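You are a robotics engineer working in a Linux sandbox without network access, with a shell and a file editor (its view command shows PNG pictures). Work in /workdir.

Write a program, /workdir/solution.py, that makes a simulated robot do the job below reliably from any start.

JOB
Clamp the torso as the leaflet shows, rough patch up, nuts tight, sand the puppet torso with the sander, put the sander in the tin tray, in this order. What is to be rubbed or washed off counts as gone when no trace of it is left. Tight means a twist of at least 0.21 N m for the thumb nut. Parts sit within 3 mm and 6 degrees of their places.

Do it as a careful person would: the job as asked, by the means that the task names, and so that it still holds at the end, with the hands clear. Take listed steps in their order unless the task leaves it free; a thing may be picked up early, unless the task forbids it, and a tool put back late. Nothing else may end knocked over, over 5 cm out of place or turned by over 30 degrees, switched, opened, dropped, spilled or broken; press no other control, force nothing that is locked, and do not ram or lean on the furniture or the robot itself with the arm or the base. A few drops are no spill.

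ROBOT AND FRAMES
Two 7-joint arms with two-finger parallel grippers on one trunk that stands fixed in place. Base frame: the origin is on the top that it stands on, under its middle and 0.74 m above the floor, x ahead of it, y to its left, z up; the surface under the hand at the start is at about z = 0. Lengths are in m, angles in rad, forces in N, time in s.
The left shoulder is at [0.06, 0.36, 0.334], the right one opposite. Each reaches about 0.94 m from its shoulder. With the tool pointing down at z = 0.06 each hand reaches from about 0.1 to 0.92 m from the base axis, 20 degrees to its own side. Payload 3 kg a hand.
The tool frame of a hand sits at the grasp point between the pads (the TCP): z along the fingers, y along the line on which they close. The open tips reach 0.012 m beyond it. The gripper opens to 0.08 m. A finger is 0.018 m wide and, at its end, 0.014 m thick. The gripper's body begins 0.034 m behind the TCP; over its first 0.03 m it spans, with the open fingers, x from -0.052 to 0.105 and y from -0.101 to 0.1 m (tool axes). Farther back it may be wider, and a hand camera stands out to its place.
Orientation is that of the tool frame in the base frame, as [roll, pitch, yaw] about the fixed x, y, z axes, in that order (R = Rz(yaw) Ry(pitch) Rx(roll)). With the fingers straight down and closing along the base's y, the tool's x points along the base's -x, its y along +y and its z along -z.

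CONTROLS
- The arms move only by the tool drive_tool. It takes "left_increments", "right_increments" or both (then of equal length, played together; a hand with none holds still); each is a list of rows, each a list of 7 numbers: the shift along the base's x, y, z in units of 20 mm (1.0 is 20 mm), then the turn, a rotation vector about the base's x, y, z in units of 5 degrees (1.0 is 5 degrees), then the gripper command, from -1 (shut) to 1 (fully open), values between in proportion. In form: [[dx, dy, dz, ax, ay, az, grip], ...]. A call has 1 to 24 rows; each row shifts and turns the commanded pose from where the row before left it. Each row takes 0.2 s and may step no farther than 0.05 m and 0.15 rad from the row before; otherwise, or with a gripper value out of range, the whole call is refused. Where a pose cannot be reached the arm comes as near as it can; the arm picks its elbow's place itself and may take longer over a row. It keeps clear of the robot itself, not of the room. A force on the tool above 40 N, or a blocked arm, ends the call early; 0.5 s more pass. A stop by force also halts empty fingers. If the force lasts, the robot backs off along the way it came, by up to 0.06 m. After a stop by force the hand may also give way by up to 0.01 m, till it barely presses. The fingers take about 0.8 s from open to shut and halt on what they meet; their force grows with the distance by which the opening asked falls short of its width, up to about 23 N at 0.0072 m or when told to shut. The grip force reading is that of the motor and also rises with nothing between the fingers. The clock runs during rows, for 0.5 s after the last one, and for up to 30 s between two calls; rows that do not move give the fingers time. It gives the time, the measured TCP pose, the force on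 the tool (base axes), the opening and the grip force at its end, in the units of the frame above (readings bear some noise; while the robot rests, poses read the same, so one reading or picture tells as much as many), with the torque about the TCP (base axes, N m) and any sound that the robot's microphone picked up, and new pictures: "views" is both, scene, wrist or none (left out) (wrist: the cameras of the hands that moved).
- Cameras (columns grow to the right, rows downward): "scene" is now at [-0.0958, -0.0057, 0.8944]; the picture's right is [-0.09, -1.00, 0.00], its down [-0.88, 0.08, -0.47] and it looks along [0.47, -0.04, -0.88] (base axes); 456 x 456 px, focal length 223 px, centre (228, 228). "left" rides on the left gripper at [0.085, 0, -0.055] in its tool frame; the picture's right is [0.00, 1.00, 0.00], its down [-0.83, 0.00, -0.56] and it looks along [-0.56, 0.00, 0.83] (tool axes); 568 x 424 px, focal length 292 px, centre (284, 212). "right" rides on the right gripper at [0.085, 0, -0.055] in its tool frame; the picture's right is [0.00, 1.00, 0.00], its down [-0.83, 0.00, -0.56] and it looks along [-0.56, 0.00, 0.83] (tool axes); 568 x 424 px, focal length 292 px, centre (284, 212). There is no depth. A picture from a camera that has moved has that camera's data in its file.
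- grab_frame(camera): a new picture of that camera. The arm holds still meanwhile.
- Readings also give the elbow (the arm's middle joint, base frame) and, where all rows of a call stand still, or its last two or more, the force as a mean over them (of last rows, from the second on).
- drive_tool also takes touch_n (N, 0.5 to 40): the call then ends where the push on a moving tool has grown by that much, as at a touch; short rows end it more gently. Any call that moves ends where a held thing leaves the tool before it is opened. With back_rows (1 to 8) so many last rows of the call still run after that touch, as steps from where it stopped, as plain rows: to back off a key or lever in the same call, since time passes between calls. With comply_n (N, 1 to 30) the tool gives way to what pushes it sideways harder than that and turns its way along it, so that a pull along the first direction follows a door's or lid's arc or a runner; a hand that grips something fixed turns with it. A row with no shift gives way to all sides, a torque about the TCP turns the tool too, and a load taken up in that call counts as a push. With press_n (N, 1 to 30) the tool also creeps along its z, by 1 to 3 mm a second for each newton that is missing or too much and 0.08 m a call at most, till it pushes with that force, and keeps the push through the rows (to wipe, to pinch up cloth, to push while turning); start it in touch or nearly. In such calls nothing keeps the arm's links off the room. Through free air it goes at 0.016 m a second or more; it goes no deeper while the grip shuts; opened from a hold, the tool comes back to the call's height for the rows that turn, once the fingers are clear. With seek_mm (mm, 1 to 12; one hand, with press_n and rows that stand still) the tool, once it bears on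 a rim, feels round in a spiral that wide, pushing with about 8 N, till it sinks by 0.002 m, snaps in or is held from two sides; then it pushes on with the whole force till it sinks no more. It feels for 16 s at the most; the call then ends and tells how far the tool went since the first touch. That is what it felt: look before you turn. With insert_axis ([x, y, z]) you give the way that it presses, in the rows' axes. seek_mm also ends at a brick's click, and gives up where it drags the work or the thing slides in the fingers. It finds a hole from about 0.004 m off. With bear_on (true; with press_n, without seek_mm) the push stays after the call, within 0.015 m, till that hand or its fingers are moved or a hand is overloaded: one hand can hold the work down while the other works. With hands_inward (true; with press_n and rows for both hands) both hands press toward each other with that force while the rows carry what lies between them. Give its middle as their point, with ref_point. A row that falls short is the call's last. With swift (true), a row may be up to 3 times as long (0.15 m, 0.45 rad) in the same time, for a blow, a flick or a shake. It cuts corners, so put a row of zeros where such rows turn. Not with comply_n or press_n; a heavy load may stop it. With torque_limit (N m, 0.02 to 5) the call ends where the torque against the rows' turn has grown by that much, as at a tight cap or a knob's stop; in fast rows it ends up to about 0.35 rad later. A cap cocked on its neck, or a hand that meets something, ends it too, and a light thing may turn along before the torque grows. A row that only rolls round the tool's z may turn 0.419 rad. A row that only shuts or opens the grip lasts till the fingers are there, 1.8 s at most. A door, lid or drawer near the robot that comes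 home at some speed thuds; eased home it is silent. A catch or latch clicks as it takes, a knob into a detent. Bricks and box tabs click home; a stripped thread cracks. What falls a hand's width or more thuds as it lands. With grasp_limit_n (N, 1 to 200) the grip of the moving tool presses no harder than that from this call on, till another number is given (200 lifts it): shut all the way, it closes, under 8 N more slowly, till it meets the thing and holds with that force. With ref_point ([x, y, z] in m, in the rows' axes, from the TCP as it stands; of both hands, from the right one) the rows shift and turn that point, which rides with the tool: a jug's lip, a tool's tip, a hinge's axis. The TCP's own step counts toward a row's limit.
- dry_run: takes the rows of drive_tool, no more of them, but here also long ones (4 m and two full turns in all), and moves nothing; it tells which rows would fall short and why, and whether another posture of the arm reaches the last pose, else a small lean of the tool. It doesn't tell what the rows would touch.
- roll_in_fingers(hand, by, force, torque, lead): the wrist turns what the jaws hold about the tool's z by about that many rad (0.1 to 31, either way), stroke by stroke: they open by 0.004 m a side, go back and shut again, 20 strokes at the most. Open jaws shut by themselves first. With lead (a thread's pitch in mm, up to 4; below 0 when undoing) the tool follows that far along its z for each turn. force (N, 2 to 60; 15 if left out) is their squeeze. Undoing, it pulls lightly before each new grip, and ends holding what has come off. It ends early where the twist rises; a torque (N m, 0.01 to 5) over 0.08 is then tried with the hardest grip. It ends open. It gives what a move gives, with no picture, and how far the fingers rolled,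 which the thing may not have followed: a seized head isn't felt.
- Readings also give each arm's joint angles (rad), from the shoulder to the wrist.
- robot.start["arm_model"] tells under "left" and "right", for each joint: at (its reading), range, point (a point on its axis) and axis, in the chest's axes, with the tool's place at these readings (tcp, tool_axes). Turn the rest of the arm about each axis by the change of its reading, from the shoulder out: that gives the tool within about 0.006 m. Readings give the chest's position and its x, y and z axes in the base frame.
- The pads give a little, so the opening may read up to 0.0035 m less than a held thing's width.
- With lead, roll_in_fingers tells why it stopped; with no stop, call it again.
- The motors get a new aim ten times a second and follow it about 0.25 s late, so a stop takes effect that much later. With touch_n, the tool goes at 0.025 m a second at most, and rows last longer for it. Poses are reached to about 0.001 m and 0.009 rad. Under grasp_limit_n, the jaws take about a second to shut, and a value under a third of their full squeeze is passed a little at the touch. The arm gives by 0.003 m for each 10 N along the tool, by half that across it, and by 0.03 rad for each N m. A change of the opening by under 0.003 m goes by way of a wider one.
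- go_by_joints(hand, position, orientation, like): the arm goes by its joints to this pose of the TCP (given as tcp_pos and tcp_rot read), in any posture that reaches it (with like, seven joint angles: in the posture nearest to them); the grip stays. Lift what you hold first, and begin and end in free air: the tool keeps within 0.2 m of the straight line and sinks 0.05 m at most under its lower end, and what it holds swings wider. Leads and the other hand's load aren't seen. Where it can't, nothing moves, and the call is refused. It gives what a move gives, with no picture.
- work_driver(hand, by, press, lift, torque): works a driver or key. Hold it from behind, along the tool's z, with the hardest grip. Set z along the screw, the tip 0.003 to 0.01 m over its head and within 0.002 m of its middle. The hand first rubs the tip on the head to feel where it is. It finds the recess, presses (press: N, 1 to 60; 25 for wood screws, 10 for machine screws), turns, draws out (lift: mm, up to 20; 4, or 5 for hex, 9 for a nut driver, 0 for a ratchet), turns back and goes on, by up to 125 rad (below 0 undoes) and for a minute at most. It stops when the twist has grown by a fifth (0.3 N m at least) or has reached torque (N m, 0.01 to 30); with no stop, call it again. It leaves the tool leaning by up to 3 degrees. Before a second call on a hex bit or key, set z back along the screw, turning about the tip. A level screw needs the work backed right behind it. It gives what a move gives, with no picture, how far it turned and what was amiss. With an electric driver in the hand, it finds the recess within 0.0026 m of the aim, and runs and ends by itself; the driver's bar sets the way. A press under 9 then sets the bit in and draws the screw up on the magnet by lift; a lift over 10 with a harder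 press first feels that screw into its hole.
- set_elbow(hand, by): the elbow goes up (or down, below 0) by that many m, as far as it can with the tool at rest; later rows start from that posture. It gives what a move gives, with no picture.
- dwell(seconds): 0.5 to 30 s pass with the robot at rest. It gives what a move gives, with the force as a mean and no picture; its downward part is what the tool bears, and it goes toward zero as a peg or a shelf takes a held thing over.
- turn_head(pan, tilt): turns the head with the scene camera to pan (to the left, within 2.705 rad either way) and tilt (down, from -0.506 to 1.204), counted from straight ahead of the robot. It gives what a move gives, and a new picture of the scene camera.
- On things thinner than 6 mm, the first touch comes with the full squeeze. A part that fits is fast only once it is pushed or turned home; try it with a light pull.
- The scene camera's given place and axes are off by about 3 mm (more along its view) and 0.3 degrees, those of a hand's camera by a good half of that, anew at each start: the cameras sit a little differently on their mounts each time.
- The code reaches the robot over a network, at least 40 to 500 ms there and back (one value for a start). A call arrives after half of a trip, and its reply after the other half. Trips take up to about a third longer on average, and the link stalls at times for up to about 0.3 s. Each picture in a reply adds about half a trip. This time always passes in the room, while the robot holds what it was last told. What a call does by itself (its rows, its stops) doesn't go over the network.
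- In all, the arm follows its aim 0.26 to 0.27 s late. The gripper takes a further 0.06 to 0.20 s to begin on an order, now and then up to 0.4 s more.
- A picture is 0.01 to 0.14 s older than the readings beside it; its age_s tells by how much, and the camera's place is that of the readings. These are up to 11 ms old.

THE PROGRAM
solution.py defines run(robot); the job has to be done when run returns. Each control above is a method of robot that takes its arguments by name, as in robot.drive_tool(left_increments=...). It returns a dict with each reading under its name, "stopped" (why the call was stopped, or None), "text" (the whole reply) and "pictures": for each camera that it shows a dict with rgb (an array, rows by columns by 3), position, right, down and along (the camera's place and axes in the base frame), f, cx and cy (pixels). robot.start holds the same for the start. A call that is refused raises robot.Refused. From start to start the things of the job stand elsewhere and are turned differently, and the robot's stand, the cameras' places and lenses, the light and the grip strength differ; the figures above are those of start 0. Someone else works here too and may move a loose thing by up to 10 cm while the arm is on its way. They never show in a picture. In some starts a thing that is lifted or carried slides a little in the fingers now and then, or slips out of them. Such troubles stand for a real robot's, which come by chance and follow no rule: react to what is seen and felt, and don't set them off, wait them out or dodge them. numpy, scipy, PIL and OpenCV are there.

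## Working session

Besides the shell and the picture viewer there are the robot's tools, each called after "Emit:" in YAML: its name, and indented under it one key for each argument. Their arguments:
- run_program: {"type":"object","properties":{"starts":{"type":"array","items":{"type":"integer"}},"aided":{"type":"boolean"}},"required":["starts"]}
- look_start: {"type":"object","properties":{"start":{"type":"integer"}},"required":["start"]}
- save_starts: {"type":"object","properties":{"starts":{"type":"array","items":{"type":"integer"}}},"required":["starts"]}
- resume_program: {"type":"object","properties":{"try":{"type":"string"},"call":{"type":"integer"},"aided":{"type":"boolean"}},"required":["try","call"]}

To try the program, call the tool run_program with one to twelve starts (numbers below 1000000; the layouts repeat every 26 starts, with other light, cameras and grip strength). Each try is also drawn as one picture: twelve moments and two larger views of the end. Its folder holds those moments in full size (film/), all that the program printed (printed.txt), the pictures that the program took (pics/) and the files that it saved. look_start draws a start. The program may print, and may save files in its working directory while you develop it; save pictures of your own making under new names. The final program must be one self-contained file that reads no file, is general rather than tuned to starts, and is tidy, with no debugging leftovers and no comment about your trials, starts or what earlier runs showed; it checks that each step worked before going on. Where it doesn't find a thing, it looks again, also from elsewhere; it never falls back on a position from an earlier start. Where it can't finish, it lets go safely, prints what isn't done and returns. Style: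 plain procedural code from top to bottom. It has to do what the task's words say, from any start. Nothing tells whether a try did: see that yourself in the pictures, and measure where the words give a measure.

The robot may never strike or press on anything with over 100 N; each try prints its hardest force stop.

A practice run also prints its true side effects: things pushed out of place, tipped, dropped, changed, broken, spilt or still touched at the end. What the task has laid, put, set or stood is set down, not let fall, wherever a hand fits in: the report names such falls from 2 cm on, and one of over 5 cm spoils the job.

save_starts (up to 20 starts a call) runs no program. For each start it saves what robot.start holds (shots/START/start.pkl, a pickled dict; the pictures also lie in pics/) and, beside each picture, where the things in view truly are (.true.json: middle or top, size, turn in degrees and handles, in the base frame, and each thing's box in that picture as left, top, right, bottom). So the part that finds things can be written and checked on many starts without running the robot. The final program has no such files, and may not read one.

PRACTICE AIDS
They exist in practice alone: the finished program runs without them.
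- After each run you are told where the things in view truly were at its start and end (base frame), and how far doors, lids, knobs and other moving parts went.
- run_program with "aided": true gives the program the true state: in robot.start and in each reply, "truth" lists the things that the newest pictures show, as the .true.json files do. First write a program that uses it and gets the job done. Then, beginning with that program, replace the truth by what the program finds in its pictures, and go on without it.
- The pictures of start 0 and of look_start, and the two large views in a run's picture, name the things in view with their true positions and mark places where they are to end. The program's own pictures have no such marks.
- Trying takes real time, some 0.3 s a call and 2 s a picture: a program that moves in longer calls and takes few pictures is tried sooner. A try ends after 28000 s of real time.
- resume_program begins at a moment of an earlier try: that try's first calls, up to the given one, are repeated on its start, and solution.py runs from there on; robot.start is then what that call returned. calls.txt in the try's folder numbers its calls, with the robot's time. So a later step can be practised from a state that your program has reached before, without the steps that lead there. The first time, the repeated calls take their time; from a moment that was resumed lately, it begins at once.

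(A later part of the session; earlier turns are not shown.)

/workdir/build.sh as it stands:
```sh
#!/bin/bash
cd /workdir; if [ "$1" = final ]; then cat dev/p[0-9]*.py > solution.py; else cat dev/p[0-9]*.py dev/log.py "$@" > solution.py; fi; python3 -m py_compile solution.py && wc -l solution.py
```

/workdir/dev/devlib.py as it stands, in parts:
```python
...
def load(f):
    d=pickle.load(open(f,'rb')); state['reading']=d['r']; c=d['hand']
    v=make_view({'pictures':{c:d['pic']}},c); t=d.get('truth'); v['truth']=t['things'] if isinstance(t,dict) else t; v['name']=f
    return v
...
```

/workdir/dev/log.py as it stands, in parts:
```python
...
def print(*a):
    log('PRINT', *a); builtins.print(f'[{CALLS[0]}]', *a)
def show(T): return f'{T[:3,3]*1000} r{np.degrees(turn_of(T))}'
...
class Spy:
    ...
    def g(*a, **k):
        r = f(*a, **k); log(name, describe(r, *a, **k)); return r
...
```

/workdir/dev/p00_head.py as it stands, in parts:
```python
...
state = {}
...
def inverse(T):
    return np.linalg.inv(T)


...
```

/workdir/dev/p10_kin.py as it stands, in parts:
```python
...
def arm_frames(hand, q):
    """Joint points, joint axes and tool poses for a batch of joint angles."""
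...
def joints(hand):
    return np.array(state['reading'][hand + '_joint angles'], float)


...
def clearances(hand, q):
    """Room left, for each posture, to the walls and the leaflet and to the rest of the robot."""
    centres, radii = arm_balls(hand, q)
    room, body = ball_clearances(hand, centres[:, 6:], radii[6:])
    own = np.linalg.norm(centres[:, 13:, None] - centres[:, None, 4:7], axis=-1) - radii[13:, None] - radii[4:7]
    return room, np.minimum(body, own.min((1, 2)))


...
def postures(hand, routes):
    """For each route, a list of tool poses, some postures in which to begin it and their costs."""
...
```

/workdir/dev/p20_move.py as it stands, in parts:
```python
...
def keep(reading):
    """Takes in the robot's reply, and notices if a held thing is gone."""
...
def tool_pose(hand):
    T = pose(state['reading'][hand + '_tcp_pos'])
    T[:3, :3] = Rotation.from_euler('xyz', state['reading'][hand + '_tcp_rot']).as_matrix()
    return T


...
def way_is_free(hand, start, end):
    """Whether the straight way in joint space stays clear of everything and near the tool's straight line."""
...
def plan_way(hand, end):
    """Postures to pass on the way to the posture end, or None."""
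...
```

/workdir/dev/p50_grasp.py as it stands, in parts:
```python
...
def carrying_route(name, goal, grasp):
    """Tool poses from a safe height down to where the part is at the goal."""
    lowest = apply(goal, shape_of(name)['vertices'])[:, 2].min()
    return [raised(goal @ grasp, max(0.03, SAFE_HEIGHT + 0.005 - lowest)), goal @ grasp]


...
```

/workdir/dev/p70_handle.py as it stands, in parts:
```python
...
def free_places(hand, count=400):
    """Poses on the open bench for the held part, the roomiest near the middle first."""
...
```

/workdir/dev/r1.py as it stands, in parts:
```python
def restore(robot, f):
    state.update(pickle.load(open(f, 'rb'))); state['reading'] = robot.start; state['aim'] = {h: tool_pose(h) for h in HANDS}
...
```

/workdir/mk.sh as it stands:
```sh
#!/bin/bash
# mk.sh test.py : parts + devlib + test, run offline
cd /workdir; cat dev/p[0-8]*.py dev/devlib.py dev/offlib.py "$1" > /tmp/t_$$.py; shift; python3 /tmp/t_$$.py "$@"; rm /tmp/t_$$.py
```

```bash
cd /workdir; cut -c1-230 runs/028_start2/log.txt | awk -F'[][]' '($2>=83 && $2<=100) || ($2>=173 && $2<=182) || $2>=209' | head -130
```

```text
[83]   drive r  [252.5 291.5  30.7] F [-0.3  0.6  0.2] gap 57.2 
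[84]   drive r  [252.5 291.5 150.1] F [-0.3 -0.3 -1.7] gap 57.2 
[86] v022 right
[86] load torso 0.73 moved [2.2 0.2 0. ] r[-0.3 -0.  -0.2] err [ 0.3 -0.2  0.1] yaw 125/125.0 tilt 12/13
[87]   go_by r  [276.5 -75.3 150.7] F [-0.7  0.1 -1.6] gap 56.6 
[89] v023 right
[89] load torso 0.79 moved [ 2.6 -1.3  1.1] r[ 0.1 -0.7 -0.4] err [ 1.3  1.6 -0.1] yaw -54/-54.0 tilt 1/1
[89] refit_jig 0.73 [286.6 -90.5   0. ] r[  0.    0.  -54.2]
[90]   go_by r  [273.5 -74.6  85.2] F [ 0.3  0.3 -1.3] gap 56.2 
[92] v024 right
[92] load torso 0.93 moved [ 3.9 -0.2  0.3] r[-0.2 -2.7  0.5] err [1.  0.6 0.6] yaw -55/-55.0 tilt 3/3
[92] refit_jig 0.86 [286.5 -90.9   0. ] r[  0.    0.  -54.1]
[93]   go_by r  [270.5 -71.6  85.2] F [-0.1  0.1 -1.8] gap 56.2 
[95] v025 right
[95] load torso 0.91 moved [ 0.1 -0.2  0.1] r[0.2 0.  0.1] err [1.  1.4 0.2] yaw -54/-54.0 tilt 0/0
[95] refit_jig 0.78 [286.6 -90.8   0. ] r[  0.   0. -54.]
[96]   drive r {'touch_n': 4} [271.6 -71.9  64.7] F [ 0.6  0.9 -0.1] gap 56.2 stopped in row 9 (right hand): TOUCH
[97]   drive r {'touch_n': 4} [271.6 -71.9  64.7] F [-0.3 -0.6  0.4] gap 56.2 stopped in row 2 (right hand): TOUCH
[98]   drive r  [269.9 -71.9  87.3] F [ 0.1 -0.2 -1.3] gap 56.2 
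[100] v026 right
[100] load torso 0.94 moved [-0.2 -0.1 -0.1] r[-0.  -0.1  0. ] err [0.4 1.5 0.3] yaw -54/-54.0 tilt 0/0
[100] refit_jig 0.8 [286.4 -90.7   0. ] r[  0.   0. -54.]
[173] v045 right
[173] load torso 0.82 moved [ 0.5 -0.4 -0. ] r[ 0.  0. -0.] err [0.9 1.5 0. ] yaw -54/-54.0 tilt 1/0
[173] refit_jig 0.85 [286.7 -90.6   0. ] r[  0.    0.  -54.1]
[174]   go_by r  [275.1 -76.9  84.5] F [ 0.  -1.2 -2.1] gap 57.0 
[176] v046 right
[176] load torso 0.84 moved [-0.2  0.2  0.1] r[-0. -0.  0.] err [0.6 1.5 0.6] yaw -54/-54.0 tilt 0/0
[176] refit_jig 0.79 [286.6 -90.5   0. ] r[  0.    0.  -54.2]
[177]   drive r {'touch_n': 4} [275.3 -76.7  59.9] F [-0.1 -0.5  1.4] gap 57.0 stopped in row 10 (right hand): TOUCH
[178]   drive r  [275.3 -76.7  59.8] F [0.8 0.1 0.2] gap 70.9 
[179]   drive r  [273.8 -77.2 139.7] F [ 0.5  0.5 -0.3] gap 70.9 
[181] v047 right
[181] check torso 0.96 [ 4.8  0.1 52.2] r[ 0.2 -0.3  0.2] err [0.5 0.6 0.2] yaw -54/-54.0 tilt 0/0
[181] ===== put the bar over the torso t 271.0 cpu 42
[181] best_grasp bar n=4 cost 2.4 left
[182]   go_by r  [ 338.  -238.2  305. ] F [ 0.  -0.1 -0.2] gap 70.9 
[209] v053 left
[209] check bar 0.98 [-45.    0.9  52.5] r[   0.2    0.5 -180. ] err [0.2 0.  0.6] yaw 126/-54.0 tilt 0/0
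[209] ===== start the first nut t 315.2 cpu 45
[209] best_grasp first nut n=6 cost 6.2 left
[209] best_grasp first nut n=900 cost 3.2 right
[210]   go_by l  [382.9 190.3 716.1] F [-0.2 -1.1 -0.2] gap 38.9 
[211]   go_by r  [642.1 -92.8 472.6] F [ 0.3 -0.5 -0.6] gap 70.9 
[212]   go_by r  [ 290.5 -379.6  152.7] F [ 0.  -0.1  0.1] gap 70.9 
[213]   drive r  [ 290.7 -379.4  152.6] F [-0.5  0.7  0.6] gap 53.8 
[215] v054 right
[215] search first nut 0.91 [ 292.3 -381.6    0. ] r[  0.    0.  111.9] err [ 1.3  0.4 -0.5] yaw 112/22.0 tilt 0/0
[216]   go_by r  [ 292.4 -382.    62.2] F [ 0.1 -0.5  0.3] gap 53.8 
[218] v055 right
[219]   drive r {'touch_n': 6} [ 292.5 -381.6   17.5] F [-0.4 -0.2 -0.5] gap 53.8 
[220]   go_by r  [ 292.1 -381.5   17.7] F [ 0.3 -0.7  0.5] gap 53.8 
[221]   drive r  [ 292.3 -381.6   17.6] F [ 0.8 -0.6 -0.1] gap 30.7 
[222]   drive r  [ 292.1 -380.5  138.7] F [-0.4  0.1  0.2] gap 30.7 
[224] v056 right
[224] load first nut 0 moved [ 0. -0.  0.] r[ 0. -0.  0.] err [1.  0.4 0.4] yaw -22/22.0 tilt 0/0
[224] best_grasp first nut n=6 cost 0.8 left
[224] best_grasp first nut n=6 cost 2.6 right
[224] best_grasp first nut n=6 cost 2.8 right
[224] best_grasp first nut n=6 cost 2.6 right
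[224] best_grasp first nut n=6 cost 2.8 right
[224] best_grasp first nut n=6 cost 2.6 right
[224] best_grasp first nut n=6 cost 1.3 left
[224] best_grasp first nut n=6 cost 4.5 left
[224] REFUSED go_by_joints it found no way there; nothing moved
[224] REFUSED go_by_joints it found no way there; nothing moved
[224] REFUSED go_by_joints it found no way there; nothing moved
[224] REFUSED go_by_joints it found no way there; nothing moved
[224] REFUSED go_by_joints it found no way there; nothing moved
[224] REFUSED go_by_joints it found no way there; nothing moved
[224] REFUSED go_by_joints it found no way there; nothing moved
[224] REFUSED go_by_joints it found no way there; nothing moved
[225]   go_by r  [401.7 -94.6 236.7] F [ 0.6  1.3 -0.3] gap 30.7 
[225] REFUSED go_by_joints it found no way there; nothing moved
[225] REFUSED go_by_joints it found no way there; nothing moved
[225] REFUSED go_by_joints it found no way there; nothing moved
[225] REFUSED go_by_joints it found no way there; nothing moved
[225] PRINT Setback in "start the first nut": the right arm found no way to bring the first nut
[225] best_grasp first nut n=6 cost 0.7 right
[225] best_grasp first nut n=6 cost 0.8 right
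[225] best_grasp first nut n=6 cost 0.8 right
[225] best_grasp first nut n=6 cost 0.8 right
[225] best_grasp first nut n=6 cost 0.8 right
[225] best_grasp first nut n=6 cost 0.7 right
[225] best_grasp first nut n=6 cost 0.8 right
[225] best_grasp first nut n=6 cost 1.1 right
[225] REFUSED go_by_joints it found no way there; nothing moved
[225] REFUSED go_by_joints it found no way there; nothing moved
[225] REFUSED go_by_joints it found no way there; nothing moved
[225] REFUSED go_by_joints it found no way there; nothing moved
[225] REFUSED go_by_joints it found no way there; nothing moved
[225] REFUSED go_by_joints it found no way there; nothing moved
[225] REFUSED go_by_joints it found no way there; nothing moved
[225] REFUSED go_by_joints it found no way there; nothing moved
[225] REFUSED go_by_joints it found no way there; nothing moved
[225] REFUSED go_by_joints it found no way there; nothing moved
[225] REFUSED go_by_joints it found no way there; nothing moved
[225] REFUSED go_by_joints it found no way there; nothing moved
[225] PRINT Setback in "start the first nut": the right arm found no way to bring the first nut
[225] best_grasp first nut n=6 cost 0.7 right
[225] best_grasp first nut n=6 cost 0.8 right
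[225] best_grasp first nut n=6 cost 2.1 left
[225] best_grasp first nut n=6 cost 1.0 right
[225] best_grasp first nut n=6 cost 0.8 right
[225] best_grasp first nut n=6 cost 0.7 right
[225] best_grasp first nut n=6 cost 0.9 right
[225] best_grasp first nut n=6 cost 1.1 right
[225] REFUSED go_by_joints it found no way there; nothing moved
[225] REFUSED go_by_joints it found no way there; nothing moved
[225] REFUSED go_by_joints it found no way there; nothing moved
[225] REFUSED go_by_joints it found no way there; nothing moved
[225] REFUSED go_by_joints it found no way there; nothing moved
[225] REFUSED go_by_joints it found no way there; nothing moved
[225] REFUSED go_by_joints it found no way there; nothing moved
[225] REFUSED go_by_joints it found no way there; nothing moved
[225] REFUSED go_by_joints it found no way there; nothing moved
[225] REFUSED go_by_joints it found no way there; nothing moved
[225] REFUSED go_by_joints it found no way there; nothing moved
[225] REFUSED go_by_joints it found no way there; nothing moved
[225] PRINT Setback in "start the first nut": the right arm found no way to bring the first nut
[225] best_grasp first nut n=6 cost 0.7 right
[225] best_grasp first nut n=6 cost 0.7 right
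[225] best_grasp first nut n=6 cost 0.6 right
[225] best_grasp first nut n=6 cost 2.3 left
[225] best_grasp first nut n=6 cost 0.9 right
[225] best_grasp first nut n=6 cost 1.5 right
[225] best_grasp first nut n=6 cost 1.2 right
[225] best_grasp first nut n=6 cost 3.7 right
[225] REFUSED go_by_joints it found no way there; nothing moved
[225] REFUSED go_by_joints it found no way there; nothing moved
```

```bash
cd /workdir; cat dev/devlib.py dev/ov.py; cat runs/028_start2/printed.txt
```

```text
import pickle, glob, time, json, os
from PIL import Image
np.set_printoptions(precision=4,suppress=True,linewidth=170)
state['camera_error']={c:np.eye(4) for c in ('left','right','scene')}
def load(f):
    d=pickle.load(open(f,'rb')); state['reading']=d['r']; c=d['hand']
    v=make_view({'pictures':{c:d['pic']}},c); t=d.get('truth'); v['truth']=t['things'] if isinstance(t,dict) else t; v['name']=f
    return v
def true_pose(v,name,near=None,z=0):
    L=[t for t in v['truth'] if t['name']==name]
    if near is not None: L.sort(key=lambda t:np.linalg.norm(np.array(t['centre'][:2])-near[:2]))
    t=L[0]; return flat_pose(t['centre'][0],t['centre'][1],z,np.radians(t['yaw']))
def overlay(v,items,size=300,zoom=None,others=()):
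    pts=[]
    for shape,T in items:
        e,a=outline(shape,T,v,others,spacing=2.5); pts.append(project(v,apply(T,edge_points(shape,e,a))))
    P=np.vstack(pts)
    if len(P)==0: return np.zeros((size,size,3),'u1')
    c=(P.min(0)+P.max(0))/2; z=zoom or size/(np.ptp(P,axis=0).max()+24)
    M=np.array([[-z,0,size/2+z*c[0]],[0,-z,size/2+z*c[1]]])
    im=cv2.warpAffine(v['rgb'],M,(size,size),flags=cv2.INTER_CUBIC)
    for p in P@M[:,:2].T+M[:,2]: cv2.circle(im,tuple(int(round(x*8)) for x in p),6,(0,255,255),-1,cv2.LINE_AA,3)
    return im
def sheet(ims,cols,out='v/a.png'):
    ims=list(ims)
    while len(ims)%cols: ims.append(0*ims[0])
    Image.fromarray(np.vstack([np.hstack(ims[i:i+cols]) for i in range(0,len(ims),cols)])).save(out)
def measure(build,dims,T,views,free=(1,1,0,0,0,1),cam=False,reaches=(6,4,3,2,1.5,1.5,1.2),fixed=()):
    keys=[k for k in dims if k not in fixed]; dims=dict(dims); c=views[0]['camera']
    for reach in reaches:
        shape=build(**dims); M=[]
        for v in views:
            e,a=outline(shape,T,v,spacing=2.5)
            if len(e): M.append((v,e,a,*match_edges(shape,T,v,e,a,reach)))
        def res(x):
            s=build(**{**dims,**{k:dims[k]+d for k,d in zip(keys,x[12:])}}) if np.any(x[12:]) else shape
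            P=T@pose(x[:3]/1000*free[:3],x[3:6]/100*free[3:]); E=pose(x[6:9]/1000*cam,x[9:12]/300*cam)
            return np.concatenate([((project(v,apply(P,edge_points(s,e,a)),camera_pose(v)@E)-px)*n).sum(1) for v,e,a,px,n,_ in M])
        n=12+len(keys); r=res(np.zeros(n)); J=np.stack([(res(1e-3*s)-r)/1e-3 for s in np.eye(n)],1); cl=np.concatenate([m[5] for m in M]); x=np.zeros(n)
        for _ in range(6):
            w=cl/(1+((r+J@x)/(0.35*reach))**2)**2; x=np.linalg.solve(J.T@(J*w[:,None])+0.3*np.eye(n),-J.T@(w*r))
        T=T@pose(x[:3]/1000*free[:3],x[3:6]/100*free[3:]); state['camera_error'][c]=state['camera_error'][c]@pose(x[6:9]/1000*cam,x[9:12]/300*cam)
        for k,d in zip(keys,x[12:]): dims[k]+=d
    r=r+J@x
    print({k:round(float(v),2) for k,v in dims.items()},'pose',T[:3,3],np.degrees(turn_of(T)),'med',np.median(np.abs(r)).round(2),'share',np.mean(np.abs(r)<1).round(2))
    return dims,T
import sys
ims=[]
for f in sys.argv[3:]:
    d=pickle.load(open(f,'rb')); v=load(f); state.update(d['state'])
    im=np.ascontiguousarray(v['rgb'][::-1,::-1]); z=float(sys.argv[2]); im=cv2.resize(im,None,fx=z,fy=z,interpolation=cv2.INTER_CUBIC)
    items={n:(shape_of(n),T) for n,T in state['things'].items() if n.split()[-1] in SHAPES}
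    for h,(n,H) in state['held'].items(): items[n]=(shape_of(n),tool_pose(h)@H)
    for n,(shape,T) in items.items():
        e,a=outline(shape,T,v,[o for k,o in items.items() if k!=n],spacing=6)
        for p in (np.array(v['rgb'].shape[1::-1])-0.5-project(v,apply(T,edge_points(shape,e,a))))*z-0.5: cv2.circle(im,tuple(int(round(x*8)) for x in p),6,(0,255,255),-1,cv2.LINE_AA,3)
    cv2.putText(im,f.split('/')[-1][:-4],(4,14),0,0.45,(255,0,0),1); ims.append(im)
sheet(ims,int(sys.argv[1]))
[143] Setback in "lay the torso in the cradle": the torso does not go down to its place
[225] Setback in "start the first nut": the right arm found no way to bring the first nut
[225] Setback in "start the first nut": the right arm found no way to bring the first nut
[225] Setback in "start the first nut": the right arm found no way to bring the first nut
[225] Setback in "start the first nut": the right arm found no way to bring the first nut
[225] Setback in "start the first nut": the right arm found no way to bring the first nut
[225] Setback in "start the first nut": the right arm found no way to bring the first nut
[225] Setback in "let go safely": the right arm found no way to bring the first nut
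[225] Setback in "let go safely": the right arm found no way to bring the first nut
[225] Setback in "let go safely": the right arm found no way to bring the first nut
[225] Setback in "let go safely": the right arm found no way to bring the first nut
[225] Setback in "let go safely": the right arm found no way to bring the first nut
[225] Setback in "let go safely": the right arm found no way to bring the first nut
[225] Not done: start the first nut; run the first nut down; start the second nut; run the second nut down; tighten the first nut; tighten the second nut; sand the rough patch; put the sander in the tray; take the hands clear
```

```bash
cd /workdir; sed -n 205,245p runs/028_start2/calls.txt | cut -c1-420; for s in 1 3 4 5 6; do echo == $s; grep -c REFUSED runs/028_start$s/log.txt; done
```

```text
205 310.9 s drive_tool
206 312.5 s drive_tool
207 314.0 s drive_tool
208 315.2 s dwell
209 315.4 s grab_frame
210 322.2 s go_by_joints
211 325.7 s go_by_joints
212 328.6 s go_by_joints
213 330.3 s drive_tool
214 331.5 s dwell
215 331.7 s grab_frame
216 333.6 s go_by_joints
217 334.8 s dwell
218 334.9 s grab_frame
219 337.8 s drive_tool
220 338.8 s go_by_joints
221 340.7 s drive_tool
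222 342.9 s drive_tool
223 344.1 s dwell
224 344.2 s grab_frame
225 359.2 s go_by_joints
== 1
23
== 3
146
== 4
0
== 5
10
== 6
0
```

```bash
cd /workdir; for s in 1 3 4 5 6; do echo == $s; grep -B3 -A2 REFUSED runs/028_start$s/log.txt | cut -c1-160 | uniq -c | head -40; done
```

```text
== 1
      1 [279] best_grasp sander n=2 cost 1.7 right
      1 [279] best_grasp sander n=2 cost 1.9 right
      1 [279] best_grasp sander n=2 cost 2.6 right
     12 [279] REFUSED go_by_joints it found no way there; nothing moved
      1 [279] PRINT Setback in "sand the rough patch": the right arm found no way to bring the sander
      1 [280]   drive r  [ 264.8 -437.1  145.2] F [-0.2 -0.1 -0.4] gap 40.7 
      1 --
      1 [280] best_grasp sander n=2 cost 0.9 right
      1 [280] best_grasp sander n=2 cost 1.4 right
      1 [280] best_grasp sander n=2 cost 1.7 right
     10 [280] REFUSED go_by_joints it found no way there; nothing moved
      1 [281]   go_by r  [ 492.4 -178.4  198.8] F [-0.8 -0.2 -0.1] gap 40.7 
      1 [282]   go_by r  [253.4  92.6 136.4] F [0.1 0.8 0.5] gap 40.7 
      1 --
      1 [345] search sander 0.81 [ 548.5 -287.5    4. ] r[  -0.    -0.  -158.2] err [-0.5 -0.5 -0.3] yaw -158/22.0 tilt 0/0
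      1 [345] ===== take the hands clear t 1036.6 cpu 92
      1 [346]   go_by r  [ 546.9 -284.3  181.4] F [ 0.   0.3 -0.5] gap 54.7 
      1 [346] REFUSED go_by_joints it found no way there; nothing moved
      1 [347]   go_by r  [ 361.8 -566.5  716.1] F [ 0.2 -1.   0. ] gap 54.7 
      1 [347] PRINT The torso is clamped and sanded, and the sander is in the tray.
== 3
      1 [546] ===== start the second nut t 979.9 cpu 189
      1 [546] best_grasp second nut n=6 cost 3.0 left
      1 [547]   go_by l  [ 387.8 -197.6  351.7] F [0.4 0.4 0.3] gap 48.0 
      2 [547] REFUSED go_by_joints it found no way there; nothing moved
      1 [548]   go_by l  [ 256.4 -289.4  148.8] F [ 0.7 -0.1 -1.2] gap 48.0 
      1 [549]   drive l  [ 256.5 -289.4  149.1] F [-0.1  0.3 -0.3] gap 48.0 
      1 --
      2 [631] best_grasp sander n=2 cost 1.9 right
      1 [631] best_grasp sander n=2 cost 2.2 right
     12 [631] REFUSED go_by_joints it found no way there; nothing moved
      1 [631] PRINT Setback in "sand the rough patch": the right arm found no way to bring the sander
      1 [632]   drive r  [ 335.4 -271.9  144.8] F [-0.6 -0.4 -0.8] gap 40.6 stops so far: 2, the hardest at 40 N
      1 --
      1 [632] best_grasp sander n=2 cost 1.0 right
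      1 [632] best_grasp sander n=2 cost 1.2 right
      1 [632] best_grasp sander n=2 cost 1.3 right
     12 [632] REFUSED go_by_joints it found no way there; nothing moved
      1 [632] PRINT Setback in "sand the rough patch": the right arm found no way to bring the sander
      1 [633]   drive r  [ 334.4 -272.1  144.8] F [-0.2  0.7 -0.7] gap 40.6 stops so far: 2, the hardest at 40 N
      1 --
      1 [633] best_grasp sander n=2 cost 1.0 right
      2 [633] best_grasp sander n=2 cost 0.9 right
      7 [633] REFUSED go_by_joints it found no way there; nothing moved
      1 [634]   go_by r  [430.2 -73.1 247.2] F [ 0.4  0.6 -0.5] gap 40.6 stops so far: 2, the hardest at 40 N
      5 [634] REFUSED go_by_joints it found no way there; nothing moved
      1 [634] PRINT Setback in "sand the rough patch": the right arm found no way to bring the sander
      1 [634] best_grasp sander n=2 cost 0.9 right
      1 --
      1 [634] best_grasp sander n=2 cost 1.1 right
      1 [634] best_grasp sander n=2 cost 1.2 right
      1 [634] best_grasp sander n=2 cost 1.7 right
     12 [634] REFUSED go_by_joints it found no way there; nothing moved
      1 [634] PRINT Setback in "sand the rough patch": the right arm found no way to bring the sander
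      1 [634] best_grasp sander n=2 cost 0.9 right
      1 --
      2 [634] best_grasp sander n=2 cost 1.0 right
      1 [634] best_grasp sander n=2 cost 1.3 right
     12 [634] REFUSED go_by_joints it found no way there; nothing moved
      1 [634] PRINT Setback in "sand the rough patch": the right arm found no way to bring the sander
      1 [634] best_grasp sander n=2 cost 0.8 right
== 4
== 5
      1 [113] best_grasp bar n=4 cost 2.7 left
      1 [114]   go_by r  [ 490.8 -223.4  281. ] F [-0.5  0.2  0.2] gap 70.9 
      1 [115]   go_by r  [ 361.3 -566.5  716.1] F [0.  0.1 0.3] gap 70.9 
      6 [115] REFUSED go_by_joints it found no way there; nothing moved
      1 [116]   go_by l  [ 297.3 -300.7  162. ] F [-0.2 -0.2  0.2] gap 39.4 
      1 [117]   drive l  [ 297.2 -300.7  161.9] F [ 1.2  0.2 -0.3] gap 44.4 
      1 --
      1 [123]   drive l  [ 298.5 -304.5  140.9] F [-0.8  0.1 -0.3] gap 44.4 
      1 [123] best_grasp bar n=4 cost 2.8 left
      1 [124]   go_by l  [ 336.9 -244.9  780.1] F [ 0.8 -0.7  0.5] gap 44.4 
      4 [124] REFUSED go_by_joints it found no way there; nothing moved
      1 [125]   go_by l  [ 296.9 -303.7  161.6] F [ 0.2 -0.6  0.5] gap 44.4 
      1 [126]   drive l  [ 297.2 -303.8  162. ] F [0.7 0.  0.9] gap 44.4 
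== 6
```

```bash
cd /workdir; cat > dev/r2.py <<'EOF'
def run(robot):
    restore(robot, '/workdir/runs/028_start2/state225.pk'); hand = 'right'
    np.set_printoptions(precision=3)
    P = builtins.print
    q0 = joints(hand); P(q0, joints('left'), show(tool_pose(hand)), clearances(hand, q0), state['arm_model'][hand]['range'])
    def tryq(q, tag):
        T = arm_frames(hand, q)[2][0]
        try:
            r = keep(robot.go_by_joints(hand=hand, position=T[:3, 3].tolist(), like=list(q), orientation=Rotation.from_matrix(T[:3, :3]).as_euler('xyz').tolist()))
            P(tag, 'ok', q, joints(hand), r['time_s'], r['text'].split('\n')[-1][:200]); return True
        except robot.Refused as e:
            P(tag, 'REFUSED', q, e); return False
    places = free_places(hand)
    name, in_hand = state['held'][hand]
    q, cost = postures(hand, [carrying_route(name, p, inverse(in_hand)) for p in places[:8]])
    cost = cost + 0.15 * np.abs(q - q0).sum(2)
    for i in range(4):
        end = q[i, cost[i].argmin()]
        way = plan_way(hand, end)
        P('way', way)
        if way and tryq(way[0], 'first leg'): break
    for part in (0.05, 0.3, 0.6):
        tryq(q0 + part * (end - q0), f'part {part}')
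EOF
./build.sh dev/r2.py
```

```text
1491 solution.py
```

Emit:
resume_program:
  try: "028_start2"
  call: 225
  aided: true

```text
start 2: the program crashed; ended at 341 s after 0 calls; force stops 0; side effects: jig nut0 is still touched; picture: runs/029_start2/film.png
truly, at the start (base frame, m): waist cradle middle [0.129, -0.072, 0.017], turned 161.0 degrees; puppet torso middle [0.239, 0.307, 0.025], turned 125.0 degrees; clamp bar middle [0.296, -0.303, 0.013], turned -118.0 degrees; thumb nut middle [0.291, -0.382, 0.009], turned 22.0 degrees; thumb nut middle [0.389, -0.209, 0.009], turned 91.0 degrees; sander middle [0.484, -0.16, 0.016], turned 51.0 degrees; jig tray top [0.465, -0.307, 0.004], turned -87.0 degrees; leaflet middle [0.534, 0.05, 0.133], turned -54.0 degrees; tin tray middle [0.465, -0.307, 0.009], turned -87.0 degrees; torso rest middle [0.211, 0.214, 0.014], turned -71.0 degrees
truly, at the end (base frame, m): waist cradle middle [0.26, -0.054, 0.035], turned 126.0 degrees; puppet torso middle [0.29, -0.096, 0.052], turned -55.0 degrees; clamp bar middle [0.26, -0.055, 0.065], turned -54.0 degrees; thumb nut middle [0.402, -0.093, 0.228], turned 43.0 degrees; thumb nut middle [0.389, -0.209, 0.009], turned 91.0 degrees; sander middle [0.484, -0.16, 0.016], turned 51.0 degrees; jig tray top [0.465, -0.307, 0.004], turned -87.0 degrees; leaflet middle [0.534, 0.05, 0.133], turned -54.0 degrees; tin tray middle [0.465, -0.307, 0.009], turned -87.0 degrees; torso rest middle [0.211, 0.214, 0.014], turned -71.0 degrees
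Traceback (most recent call last):
  File "solution.py", line 1470, in run
    restore(robot, '/workdir/runs/028_start2/state225.pk'); hand = 'right'
    ^^^^^^^
NameError: name 'restore' is not defined
```

```bash
cd /workdir; head -3 dev/r1.py; head -2 dev/r1.py >> dev/log.py; tail -4 dev/log.py; ./build.sh dev/r2.py
```

```text
def restore(robot, f):
    state.update(pickle.load(open(f, 'rb'))); state['reading'] = robot.start; state['aim'] = {h: tool_pose(h) for h in HANDS}
def nut_yaw(robot, hand):
    try: _run(Spy(robot))
    except Exception: print(traceback.format_exc())
def restore(robot, f):
    state.update(pickle.load(open(f, 'rb'))); state['reading'] = robot.start; state['aim'] = {h: tool_pose(h) for h in HANDS}
1493 solution.py
```

Emit:
resume_program:
  try: "028_start2"
  call: 225
  aided: true

```text
start 2: the program ran to its end; ended at 349 s after 6 calls; force stops 0; side effects: jig nut0 is still touched; picture: runs/030_start2/film.png
truly, at the start (base frame, m): waist cradle middle [0.129, -0.072, 0.017], turned 161.0 degrees; puppet torso middle [0.239, 0.307, 0.025], turned 125.0 degrees; clamp bar middle [0.296, -0.303, 0.013], turned -118.0 degrees; thumb nut middle [0.291, -0.382, 0.009], turned 22.0 degrees; thumb nut middle [0.389, -0.209, 0.009], turned 91.0 degrees; sander middle [0.484, -0.16, 0.016], turned 51.0 degrees; jig tray top [0.465, -0.307, 0.004], turned -87.0 degrees; leaflet middle [0.534, 0.05, 0.133], turned -54.0 degrees; tin tray middle [0.465, -0.307, 0.009], turned -87.0 degrees; torso rest middle [0.211, 0.214, 0.014], turned -71.0 degrees
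truly, at the end (base frame, m): waist cradle middle [0.26, -0.054, 0.035], turned 126.0 degrees; puppet torso middle [0.29, -0.096, 0.052], turned -55.0 degrees; clamp bar middle [0.26, -0.055, 0.065], turned -54.0 degrees; thumb nut middle [0.434, -0.04, 0.164], turned 69.0 degrees; thumb nut middle [0.389, -0.209, 0.009], turned 91.0 degrees; sander middle [0.484, -0.16, 0.016], turned 51.0 degrees; jig tray top [0.465, -0.307, 0.004], turned -87.0 degrees; leaflet middle [0.534, 0.05, 0.133], turned -54.0 degrees; tin tray middle [0.465, -0.307, 0.009], turned -87.0 degrees; torso rest middle [0.211, 0.214, 0.014], turned -71.0 degrees
[ 0.148 -0.01   0.182  2.447 -2.192 -0.473  1.6  ] [ 0.468 -0.302  0.014  1.353  0.     2.089 -0.005] [400.8 -95.1 237.1] r[-76.559 130.966  23.511] (array([0.17]), array([0.04])) [[-2.86234, 2.86234], [-1.72788, 1.72788], [-2.86234, 2.86234], [0.10472, 3.03687], [-2.86234, 2.86234], [-0.57596, 3.12414], [-3.64774, 2.07694]]
way [array([ 0.788,  0.582, -0.284,  1.787, -2.79 , -0.576,  0.85 ])]
first leg REFUSED [ 0.788  0.582 -0.284  1.787 -2.79  -0.576  0.85 ] it found no way there; nothing moved
way [array([ 1.175,  0.707, -0.39 ,  1.57 , -2.831, -0.576,  0.008])]
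first leg REFUSED [ 1.175  0.707 -0.39   1.57  -2.831 -0.576  0.008] it found no way there; nothing moved
way [array([ 0.948,  0.557, -0.351,  1.835, -2.704, -0.576,  1.794])]
first leg ok [ 0.948  0.557 -0.351  1.835 -2.704 -0.576  1.794] [ 0.904  0.553 -0.293  1.826 -2.758 -0.572  1.843] 344.1 head pan, tilt: [0.068, 1.1]
part 0.05 ok [ 0.188  0.018  0.155  2.416 -2.218 -0.478  1.61 ] [ 0.264  0.017  0.082  2.417 -2.218 -0.476  1.616] 346.3 head pan, tilt: [0.068, 1.1]
part 0.3 ok [ 0.388  0.16   0.022  2.263 -2.346 -0.504  1.658] [ 0.321  0.161  0.094  2.262 -2.363 -0.494  1.672] 347.5 head pan, tilt: [0.068, 1.1]
part 0.6 ok [ 0.628  0.33  -0.138  2.08  -2.499 -0.535  1.717] [ 0.674  0.332 -0.195  2.089 -2.45  -0.541  1.67 ] 348.8 head pan, tilt: [0.068, 1.1]
```

```bash
cd /workdir; cat > dev/r2.py <<'EOF'
def run(robot):
    restore(robot, '/workdir/runs/028_start2/state225.pk'); hand = 'right'
    np.set_printoptions(precision=2)
    P = builtins.print
    q0 = joints(hand); data = []
    def tryq(q, tag):
        T = arm_frames(hand, q)[2][0]; a = joints(hand); t0 = state['reading']['time_s']
        try:
            r = keep(robot.go_by_joints(hand=hand, position=T[:3, 3].tolist(), like=list(q), orientation=Rotation.from_matrix(T[:3, :3]).as_euler('xyz').tolist()))
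            ok = True
        except robot.Refused as e:
            ok = False
        path = np.linspace(a, q, 30); tool = arm_frames(hand, path)[2]
        tilt = np.degrees(np.arccos(-tool[:, 2, 2])); line = np.linspace(tool[0, :3, 3], tool[-1, :3, 3], 30)
        P(tag, 'ok ' if ok else 'REF', q, f'tilt {tilt[0]:.0f} {tilt.max():.0f} {tilt[-1]:.0f} astray {np.linalg.norm(tool[:, :3, 3] - line, axis=1).max():.3f} body {clearances(hand, path)[1].min():.3f} dq {np.abs(joints(hand) - q).max():.2f}')
        data.append((a, q, ok, joints(hand))); return ok
    places = free_places(hand)
    name, in_hand = state['held'][hand]
    q, cost = postures(hand, [carrying_route(name, p, inverse(in_hand)) for p in places])
    cost = cost + 0.15 * np.abs(q - q0).sum(2)
    P(q0, np.sort(cost.min(1)))
    for i in np.argsort(cost.min(1))[:5]:
        end = q[i, cost[i].argmin()]
        P('free', way_is_free(hand, q0, end))
        for part in (1, 0.75, 0.5, 0.25):
            if tryq(q0 + part * (end - q0), f'part {part}'):
                if part < 1: tryq(end, 'rest')
                if not tryq(q0, 'back'):
                    a = joints(hand)
                    for k in range(1, 5): tryq(a + k / 4 * (q0 - a), 'back steps')
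                break
    pickle.dump(data, open('data.pk', 'wb'))
EOF
./build.sh dev/r2.py
```

```text
1502 solution.py
```

Emit:
resume_program:
  try: "028_start2"
  call: 225

```text
start 2: the program ran to its end; ended at 357 s after 22 calls; force stops 0; side effects: jig nut0 is still touched; picture: runs/031_start2/film.png
truly, at the start (base frame, m): waist cradle middle [0.129, -0.072, 0.017], turned 161.0 degrees; puppet torso middle [0.239, 0.307, 0.025], turned 125.0 degrees; clamp bar middle [0.296, -0.303, 0.013], turned -118.0 degrees; thumb nut middle [0.291, -0.382, 0.009], turned 22.0 degrees; thumb nut middle [0.389, -0.209, 0.009], turned 91.0 degrees; sander middle [0.484, -0.16, 0.016], turned 51.0 degrees; jig tray top [0.465, -0.307, 0.004], turned -87.0 degrees; leaflet middle [0.534, 0.05, 0.133], turned -54.0 degrees; tin tray middle [0.465, -0.307, 0.009], turned -87.0 degrees; torso rest middle [0.211, 0.214, 0.014], turned -71.0 degrees
truly, at the end (base frame, m): waist cradle middle [0.26, -0.054, 0.035], turned 126.0 degrees; puppet torso middle [0.29, -0.096, 0.052], turned -55.0 degrees; clamp bar middle [0.26, -0.055, 0.065], turned -54.0 degrees; thumb nut middle [0.401, -0.093, 0.226], turned 48.0 degrees; thumb nut middle [0.389, -0.209, 0.009], turned 91.0 degrees; sander middle [0.484, -0.16, 0.016], turned 51.0 degrees; jig tray top [0.465, -0.307, 0.004], turned -87.0 degrees; leaflet middle [0.534, 0.05, 0.133], turned -54.0 degrees; tin tray middle [0.465, -0.307, 0.009], turned -87.0 degrees; torso rest middle [0.211, 0.214, 0.014], turned -71.0 degrees
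.47  1.6 ] [1.23 1.79 1.92 2.13 2.46 2.91 3.13 3.36 4.28 4.37 4.74 4.77 4.96 5.05 5.18 5.25 5.33 5.35 5.5  5.74 6.44 7.11 7.52  inf  inf  inf  inf  inf  inf  inf  inf  inf  inf  inf  inf  inf  inf  inf  inf
  inf]
free True
part 1 REF [ 0.16  0.2  -0.07  2.4  -0.22  0.49  1.33] tilt 32 39 8 astray 0.111 body 0.039 dq 1.97
part 0.75 REF [ 0.16  0.15 -0.01  2.41 -0.72  0.25  1.4 ] tilt 32 39 24 astray 0.071 body 0.040 dq 1.48
part 0.5 REF [ 0.16  0.1   0.06  2.42 -1.21  0.01  1.47] tilt 32 39 35 astray 0.035 body 0.040 dq 0.98
part 0.25 ok  [ 0.15  0.04  0.12  2.44 -1.7  -0.23  1.53] tilt 32 38 38 astray 0.009 body 0.040 dq 0.04
rest REF [ 0.16  0.2  -0.07  2.4  -0.22  0.49  1.33] tilt 38 39 8 astray 0.067 body 0.039 dq 1.50
back ok  [ 0.15 -0.01  0.18  2.45 -2.19 -0.47  1.6 ] tilt 38 38 32 astray 0.009 body 0.040 dq 0.01
free True
part 1 REF [-0.01  0.3   0.1   2.27  0.11  0.47 -0.73] tilt 32 40 8 astray 0.123 body 0.038 dq 2.34
part 0.75 REF [ 0.03  0.22  0.12  2.31 -0.47  0.23 -0.14] tilt 32 40 23 astray 0.082 body 0.039 dq 1.76
part 0.5 REF [ 0.07  0.15  0.14  2.36 -1.04 -0.    0.44] tilt 32 40 37 astray 0.042 body 0.040 dq 1.18
part 0.25 ok  [ 0.11  0.07  0.16  2.4  -1.62 -0.24  1.02] tilt 32 40 40 astray 0.011 body 0.040 dq 0.02
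rest REF [-0.01  0.3   0.1   2.27  0.11  0.47 -0.73] tilt 40 40 8 astray 0.073 body 0.038 dq 1.77
back ok  [ 0.15 -0.01  0.18  2.45 -2.19 -0.47  1.6 ] tilt 40 40 32 astray 0.010 body 0.040 dq 0.01
free True
part 1 REF [ 0.05  0.24  0.04  2.3   0.13  0.7  -2.48] tilt 32 40 8 astray 0.137 body 0.039 dq 4.08
part 0.75 REF [ 0.07  0.18  0.07  2.34 -0.45  0.41 -1.46] tilt 32 40 17 astray 0.092 body 0.040 dq 3.06
part 0.5 REF [ 0.1   0.11  0.11  2.37 -1.03  0.11 -0.44] tilt 32 40 34 astray 0.047 body 0.040 dq 2.04
part 0.25 REF [ 0.12  0.05  0.15  2.41 -1.61 -0.18  0.58] tilt 32 40 40 astray 0.013 body 0.040 dq 1.03
free True
part 1 REF [ 0.    0.34  0.1   2.15  0.1   0.74 -2.35] tilt 32 41 8 astray 0.140 body 0.037 dq 3.95
part 0.75 REF [ 0.04  0.25  0.12  2.22 -0.47  0.44 -1.36] tilt 32 41 18 astray 0.094 body 0.039 dq 2.97
part 0.5 REF [ 0.08  0.16  0.14  2.3  -1.04  0.14 -0.37] tilt 32 41 35 astray 0.048 body 0.040 dq 1.98
part 0.25 REF [ 0.11  0.08  0.16  2.37 -1.62 -0.17  0.61] tilt 32 40 40 astray 0.013 body 0.040 dq 0.99
free True
part 1 ok  [-1.15 -0.13  1.23  2.73 -2.58 -0.43  1.72] tilt 32 32 8 astray 0.013 body 0.040 dq 0.04
back ok  [ 0.15 -0.01  0.18  2.45 -2.19 -0.47  1.6 ] tilt 8 32 32 astray 0.014 body 0.040 dq 0.28
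```

```bash
cd /workdir; python3 - <<'EOF'
import pickle,glob
for s,vs in ((2,(54,55,56)),):
    for v in vs:
        d=pickle.load(open(f'runs/028_start{s}/v{v:03d}.pkl','rb')); print(v,d['r']['right_joint angles'])
import numpy as np
for s in range(1,7):
    Q=[pickle.load(open(f,'rb')) for f in sorted(glob.glob(f'runs/028_start{s}/v*.pkl'))]
    print(s,[ (i+1,d['hand'][0],d['r'][d['hand']+'_joint angles'][4:6]) for i,d in enumerate(Q) if d['r'][d['hand']+'_joint angles'][5]<0.3][:30])
EOF
cat > dev/r2.py <<'EOF'
def run(robot):
    restore(robot, '/workdir/runs/028_start2/state225.pk'); hand = 'right'
    np.set_printoptions(precision=2)
    P = builtins.print
    q0 = joints(hand); data = []
    def tryq(q, tag):
        T = arm_frames(hand, q)[2][0]; a = joints(hand); t0 = state['reading']['time_s']
        try:
            r = keep(robot.go_by_joints(hand=hand, position=T[:3, 3].tolist(), like=list(q), orientation=Rotation.from_matrix(T[:3, :3]).as_euler('xyz').tolist()))
            ok = True
        except robot.Refused as e:
            ok = False
        if tag != 'back' or not ok: P(tag, 'ok ' if ok else 'REF', q, (joints(hand) - q) * ok)
        data.append((a, q, ok, joints(hand))); return ok
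    for j, values in ((5, (-0.3, -0.15, 0, 0.15, 0.4, 0.8)), (4, (-1.8, -1.5, -1.2, -0.6, 0)), (6, (1.0, 0.5, 0, -1, -2))):
        for v in values:
            q = q0.copy(); q[j] = v
            if tryq(q, f'q{j+1}={v}'): tryq(q0, 'back')
EOF
./build.sh dev/r2.py
```

```text
54 [-0.888, -0.178, 0.548, 2.798, -2.679, -0.463, 1.731]
55 [-0.688, 0.175, 0.237, 2.819, -2.457, -0.124, 1.349]
56 [-0.19, -0.087, -0.086, 2.772, -2.876, -0.393, 1.955]
1 [(25, 'r', [0.344, 0.208]), (29, 'r', [-0.401, 0.293]), (30, 'r', [-0.424, 0.286]), (31, 'r', [-0.421, 0.297]), (39, 'l', [-0.192, 0.072]), (40, 'l', [-0.099, -0.131]), (41, 'l', [-0.082, 0.026]), (63, 'r', [-2.794, -0.45]), (64, 'r', [-2.578, -0.12]), (65, 'r', [-2.639, -0.421])]
2 [(24, 'r', [-0.014, 0.239]), (25, 'r', [-0.173, 0.272]), (26, 'r', [-0.178, 0.279]), (27, 'r', [-0.175, 0.276]), (28, 'r', [-0.175, 0.271]), (29, 'r', [-0.201, 0.265]), (30, 'r', [-0.216, 0.286]), (31, 'r', [-0.197, 0.26]), (32, 'r', [-0.18, 0.278]), (33, 'r', [-0.18, 0.278]), (34, 'r', [-0.206, 0.272]), (35, 'r', [-0.206, 0.271]), (36, 'r', [-0.195, 0.291]), (37, 'r', [-0.218, 0.272]), (38, 'r', [-0.188, 0.278]), (44, 'r', [-0.056, 0.213]), (45, 'r', [-0.045, 0.232]), (46, 'r', [-0.049, 0.211]), (54, 'r', [-2.679, -0.463]), (55, 'r', [-2.457, -0.124]), (56, 'r', [-2.876, -0.393])]
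3 [(26, 'l', [-0.981, 0.237]), (28, 'l', [-0.892, 0.237]), (34, 'l', [-1.147, 0.161]), (36, 'l', [-0.988, 0.227]), (40, 'l', [-1.168, 0.157]), (42, 'l', [-1.485, 0.25]), (56, 'l', [-0.995, 0.204]), (58, 'l', [-0.953, 0.222]), (62, 'l', [-1.26, 0.279]), (63, 'l', [-0.616, 0.269]), (64, 'l', [-0.951, 0.112]), (70, 'l', [-1.045, 0.161]), (74, 'l', [-0.967, 0.236]), (82, 'l', [-1.148, 0.206]), (84, 'l', [-1.042, 0.274]), (88, 'l', [-0.86, 0.188]), (90, 'l', [-1.288, 0.188]), (91, 'l', [-0.787, 0.283]), (92, 'l', [-1.129, 0.122]), (147, 'r', [2.59, -0.377]), (148, 'r', [2.238, 0.044]), (149, 'r', [2.264, -0.375])]
4 []
5 [(27, 'r', [-0.11, 0.258]), (28, 'r', [-0.084, 0.253]), (29, 'r', [-0.082, 0.255]), (39, 'r', [-0.021, 0.274]), (47, 'r', [-0.117, 0.133]), (53, 'r', [-0.236, 0.157]), (75, 'r', [0.019, 0.274])]
6 [(21, 'l', [-0.016, 0.19])]
1488 solution.py
```

Emit:
resume_program:
  try: "028_start2"
  call: 225

```text
start 2: the program ran to its end; ended at 381 s after 26 calls; force stops 0; side effects: jig nut0 is still touched; picture: runs/032_start2/film.png
truly, at the start (base frame, m): waist cradle middle [0.129, -0.072, 0.017], turned 161.0 degrees; puppet torso middle [0.239, 0.307, 0.025], turned 125.0 degrees; clamp bar middle [0.296, -0.303, 0.013], turned -118.0 degrees; thumb nut middle [0.291, -0.382, 0.009], turned 22.0 degrees; thumb nut middle [0.389, -0.209, 0.009], turned 91.0 degrees; sander middle [0.484, -0.16, 0.016], turned 51.0 degrees; jig tray top [0.465, -0.307, 0.004], turned -87.0 degrees; leaflet middle [0.534, 0.05, 0.133], turned -54.0 degrees; tin tray middle [0.465, -0.307, 0.009], turned -87.0 degrees; torso rest middle [0.211, 0.214, 0.014], turned -71.0 degrees
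truly, at the end (base frame, m): waist cradle middle [0.26, -0.054, 0.035], turned 126.0 degrees; puppet torso middle [0.29, -0.096, 0.052], turned -55.0 degrees; clamp bar middle [0.26, -0.055, 0.065], turned -54.0 degrees; thumb nut middle [0.401, -0.093, 0.225], turned 49.0 degrees; thumb nut middle [0.389, -0.209, 0.009], turned 91.0 degrees; sander middle [0.484, -0.16, 0.016], turned 51.0 degrees; jig tray top [0.465, -0.307, 0.004], turned -87.0 degrees; leaflet middle [0.534, 0.05, 0.133], turned -54.0 degrees; tin tray middle [0.465, -0.307, 0.009], turned -87.0 degrees; torso rest middle [0.211, 0.214, 0.014], turned -71.0 degrees
q6=-0.3 ok  [ 0.15 -0.01  0.18  2.45 -2.19 -0.3   1.6 ] [-0.   -0.   -0.    0.01  0.02  0.   -0.03]
q6=-0.15 ok  [ 0.15 -0.01  0.18  2.45 -2.19 -0.15  1.6 ] [-0.   -0.    0.    0.    0.02  0.   -0.02]
q6=0 ok  [ 0.15 -0.01  0.18  2.45 -2.19  0.    1.6 ] [-0.01  0.    0.01  0.    0.03 -0.   -0.03]
q6=0.15 ok  [ 0.15 -0.01  0.18  2.45 -2.19  0.15  1.6 ] [-0.01  0.    0.01  0.   -0.01  0.01  0.01]
q6=0.4 REF [ 0.15 -0.01  0.18  2.45 -2.19  0.4   1.6 ] [-0.  0.  0. -0. -0. -0.  0.]
q6=0.8 REF [ 0.15 -0.01  0.18  2.45 -2.19  0.8   1.6 ] [-0.  0.  0. -0. -0. -0.  0.]
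q5=-1.8 ok  [ 0.15 -0.01  0.18  2.45 -1.8  -0.47  1.6 ] [-0.    0.    0.    0.    0.   -0.   -0.01]
q5=-1.5 ok  [ 0.15 -0.01  0.18  2.45 -1.5  -0.47  1.6 ] [-0.    0.    0.   -0.   -0.01  0.    0.01]
q5=-1.2 ok  [ 0.15 -0.01  0.18  2.45 -1.2  -0.47  1.6 ] [-0.01  0.    0.01 -0.   -0.02  0.    0.01]
q5=-0.6 REF [ 0.15 -0.01  0.18  2.45 -0.6  -0.47  1.6 ] [-0.  0.  0.  0. -0. -0. -0.]
q5=0 REF [ 0.15 -0.01  0.18  2.45  0.   -0.47  1.6 ] [-0.  0.  0.  0. -0. -0. -0.]
q7=1.0 ok  [ 0.15 -0.01  0.18  2.45 -2.19 -0.47  1.  ] [ 0.    0.    0.   -0.   -0.01  0.    0.02]
q7=0.5 ok  [ 0.15 -0.01  0.18  2.45 -2.19 -0.47  0.5 ] [-0.01  0.    0.01 -0.   -0.01  0.    0.02]
q7=0 ok  [ 0.15 -0.01  0.18  2.45 -2.19 -0.47  0.  ] [-0.02  0.    0.02  0.    0.01 -0.    0.  ]
q7=-1 REF [ 0.15 -0.01  0.18  2.45 -2.19 -0.47 -1.  ] [ 0.  0. -0.  0.  0.  0.  0.]
q7=-2 REF [ 0.15 -0.01  0.18  2.45 -2.19 -0.47 -2.  ] [ 0.  0. -0.  0.  0.  0.  0.]
```

```bash
cd /workdir; cat > dev/t31.py <<'EOF'
v=restore('runs/028_start2/v056.pkl'); hand='right'
data=pickle.load(open('runs/031_start2/data.pk','rb'))
q0=data[0][0]
for j, values, oks in ((5, (-0.3, -0.15, 0, 0.15, 0.4, 0.8),'111100'), (4, (-1.8, -1.5, -1.2, -0.6, 0),'11100'), (6, (1.0, 0.5, 0, -1, -2),'11100')):
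    for val,ok in zip(values,oks):
        q=q0.copy(); q[j]=val; data.append((q0,q,ok=='1',q))
rows=[]
for a,b,ok,_ in data:
    tool=arm_frames(hand,np.linspace(a,b,40))[2]; g=tool[:,2,:3]
    d0=np.degrees(np.arccos(np.clip(g@g[0],-1,1))); d1=np.degrees(np.arccos(np.clip(g@g[-1],-1,1)))
    rows.append((d0.max(),ok,d0[-1],np.minimum(d0,d1).max()))
for r in sorted(rows): print(np.array(r))
EOF
./mk.sh dev/t31.py
```

```text
[7.2708 1.     7.2708 3.6979]
[7.307  1.     7.307  3.6737]
[7.9943 0.     7.4557 5.4995]
[8.4292 1.     8.4292 4.1076]
[10.4033  0.     10.4033  7.9945]
[14.0466  1.     14.0466  7.1642]
[14.3342  1.     14.3342  7.3307]
[14.4919  1.     14.4919  7.0804]
[15.7242  1.     15.7242  7.6676]
[17.8772  1.     17.8772  8.7829]
[20.4502  0.     20.4502 12.1605]
[22.8037  0.     22.8037 18.6718]
[22.9941  1.     22.9941 11.2247]
[23.9784  0.     23.9784 22.1358]
[24.0707  1.     24.0707 11.961 ]
[24.0921  1.     24.0921 12.0533]
[24.1576  0.     24.1576 12.7287]
[25.3763  1.     25.3763 12.4756]
[28.6687  0.     28.6687 14.856 ]
[28.7621  0.     28.7621 14.8866]
[30.2261  1.     30.2261 14.7777]
[30.9461  0.     30.9461 16.0775]
[31.9019  1.     31.9019 16.0031]
[32.8397  0.     32.8397 20.0475]
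[35.9048  1.     35.9048 17.8315]
[42.1568  0.     42.1568 20.6861]
[44.3164  1.     44.3164 23.0467]
[46.4554  0.     46.4554 27.2452]
[46.9142  0.     46.9142 27.9165]
[49.0786  0.     46.1929 37.1496]
[49.0839  0.     24.0707 37.2486]
[49.5073  0.     46.3492 37.4095]
[49.5166  0.     24.0707 36.5796]
[55.1347  0.     55.1347 28.353 ]
[60.7471  0.     60.7471 30.0906]
[60.8768  0.     60.8768 36.2595]
[63.4403  0.     61.5972 47.682 ]
[70.3416  0.     70.3416 38.4909]
```

```bash
cd /workdir; cat > dev/r2.py <<'EOF'
def run(robot):
    restore(robot, '/workdir/runs/028_start2/state225.pk'); hand = 'right'
    np.set_printoptions(precision=2)
    P = builtins.print
    q0 = joints(hand); data = []
    def tryq(q, tag, like=True):
        T = arm_frames(hand, q)[2][0]; a = joints(hand); t0 = state['reading']['time_s']
        try:
            r = keep(robot.go_by_joints(hand=hand, position=T[:3, 3].tolist(), **({'like': list(q)} if like else {}), orientation=Rotation.from_matrix(T[:3, :3]).as_euler('xyz').tolist()))
            ok = True
        except robot.Refused as e:
            ok = False
        if tag != 'back' or not ok: P(tag, 'ok ' if ok else 'REF', q, (joints(hand) - q) * ok, round(state['reading']['time_s'] - t0, 1))
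        data.append((a, q, ok, joints(hand))); return ok
    for j, values in ((6, (0.5, 0, -0.3, -0.6, -1, -2)), (5, (0, 0.15, 0.25, 0.4))):
        for v in values:
            q = q0.copy(); q[j] = v
            tryq(q, f'q{j+1}={v}')
        a = joints(hand)
        for k in range(1, 4): tryq(a + k / 3 * (q0 - a), 'back')
    end = np.array([0.16, 0.2, -0.07, 2.4, -0.22, 0.49, 1.33])
    for k in range(1, 9): tryq(q0 + k / 8 * (end - q0), f'{k}/8')
    tryq(end, 'free', False)
EOF
./build.sh dev/r2.py
```

```text
1493 solution.py
```

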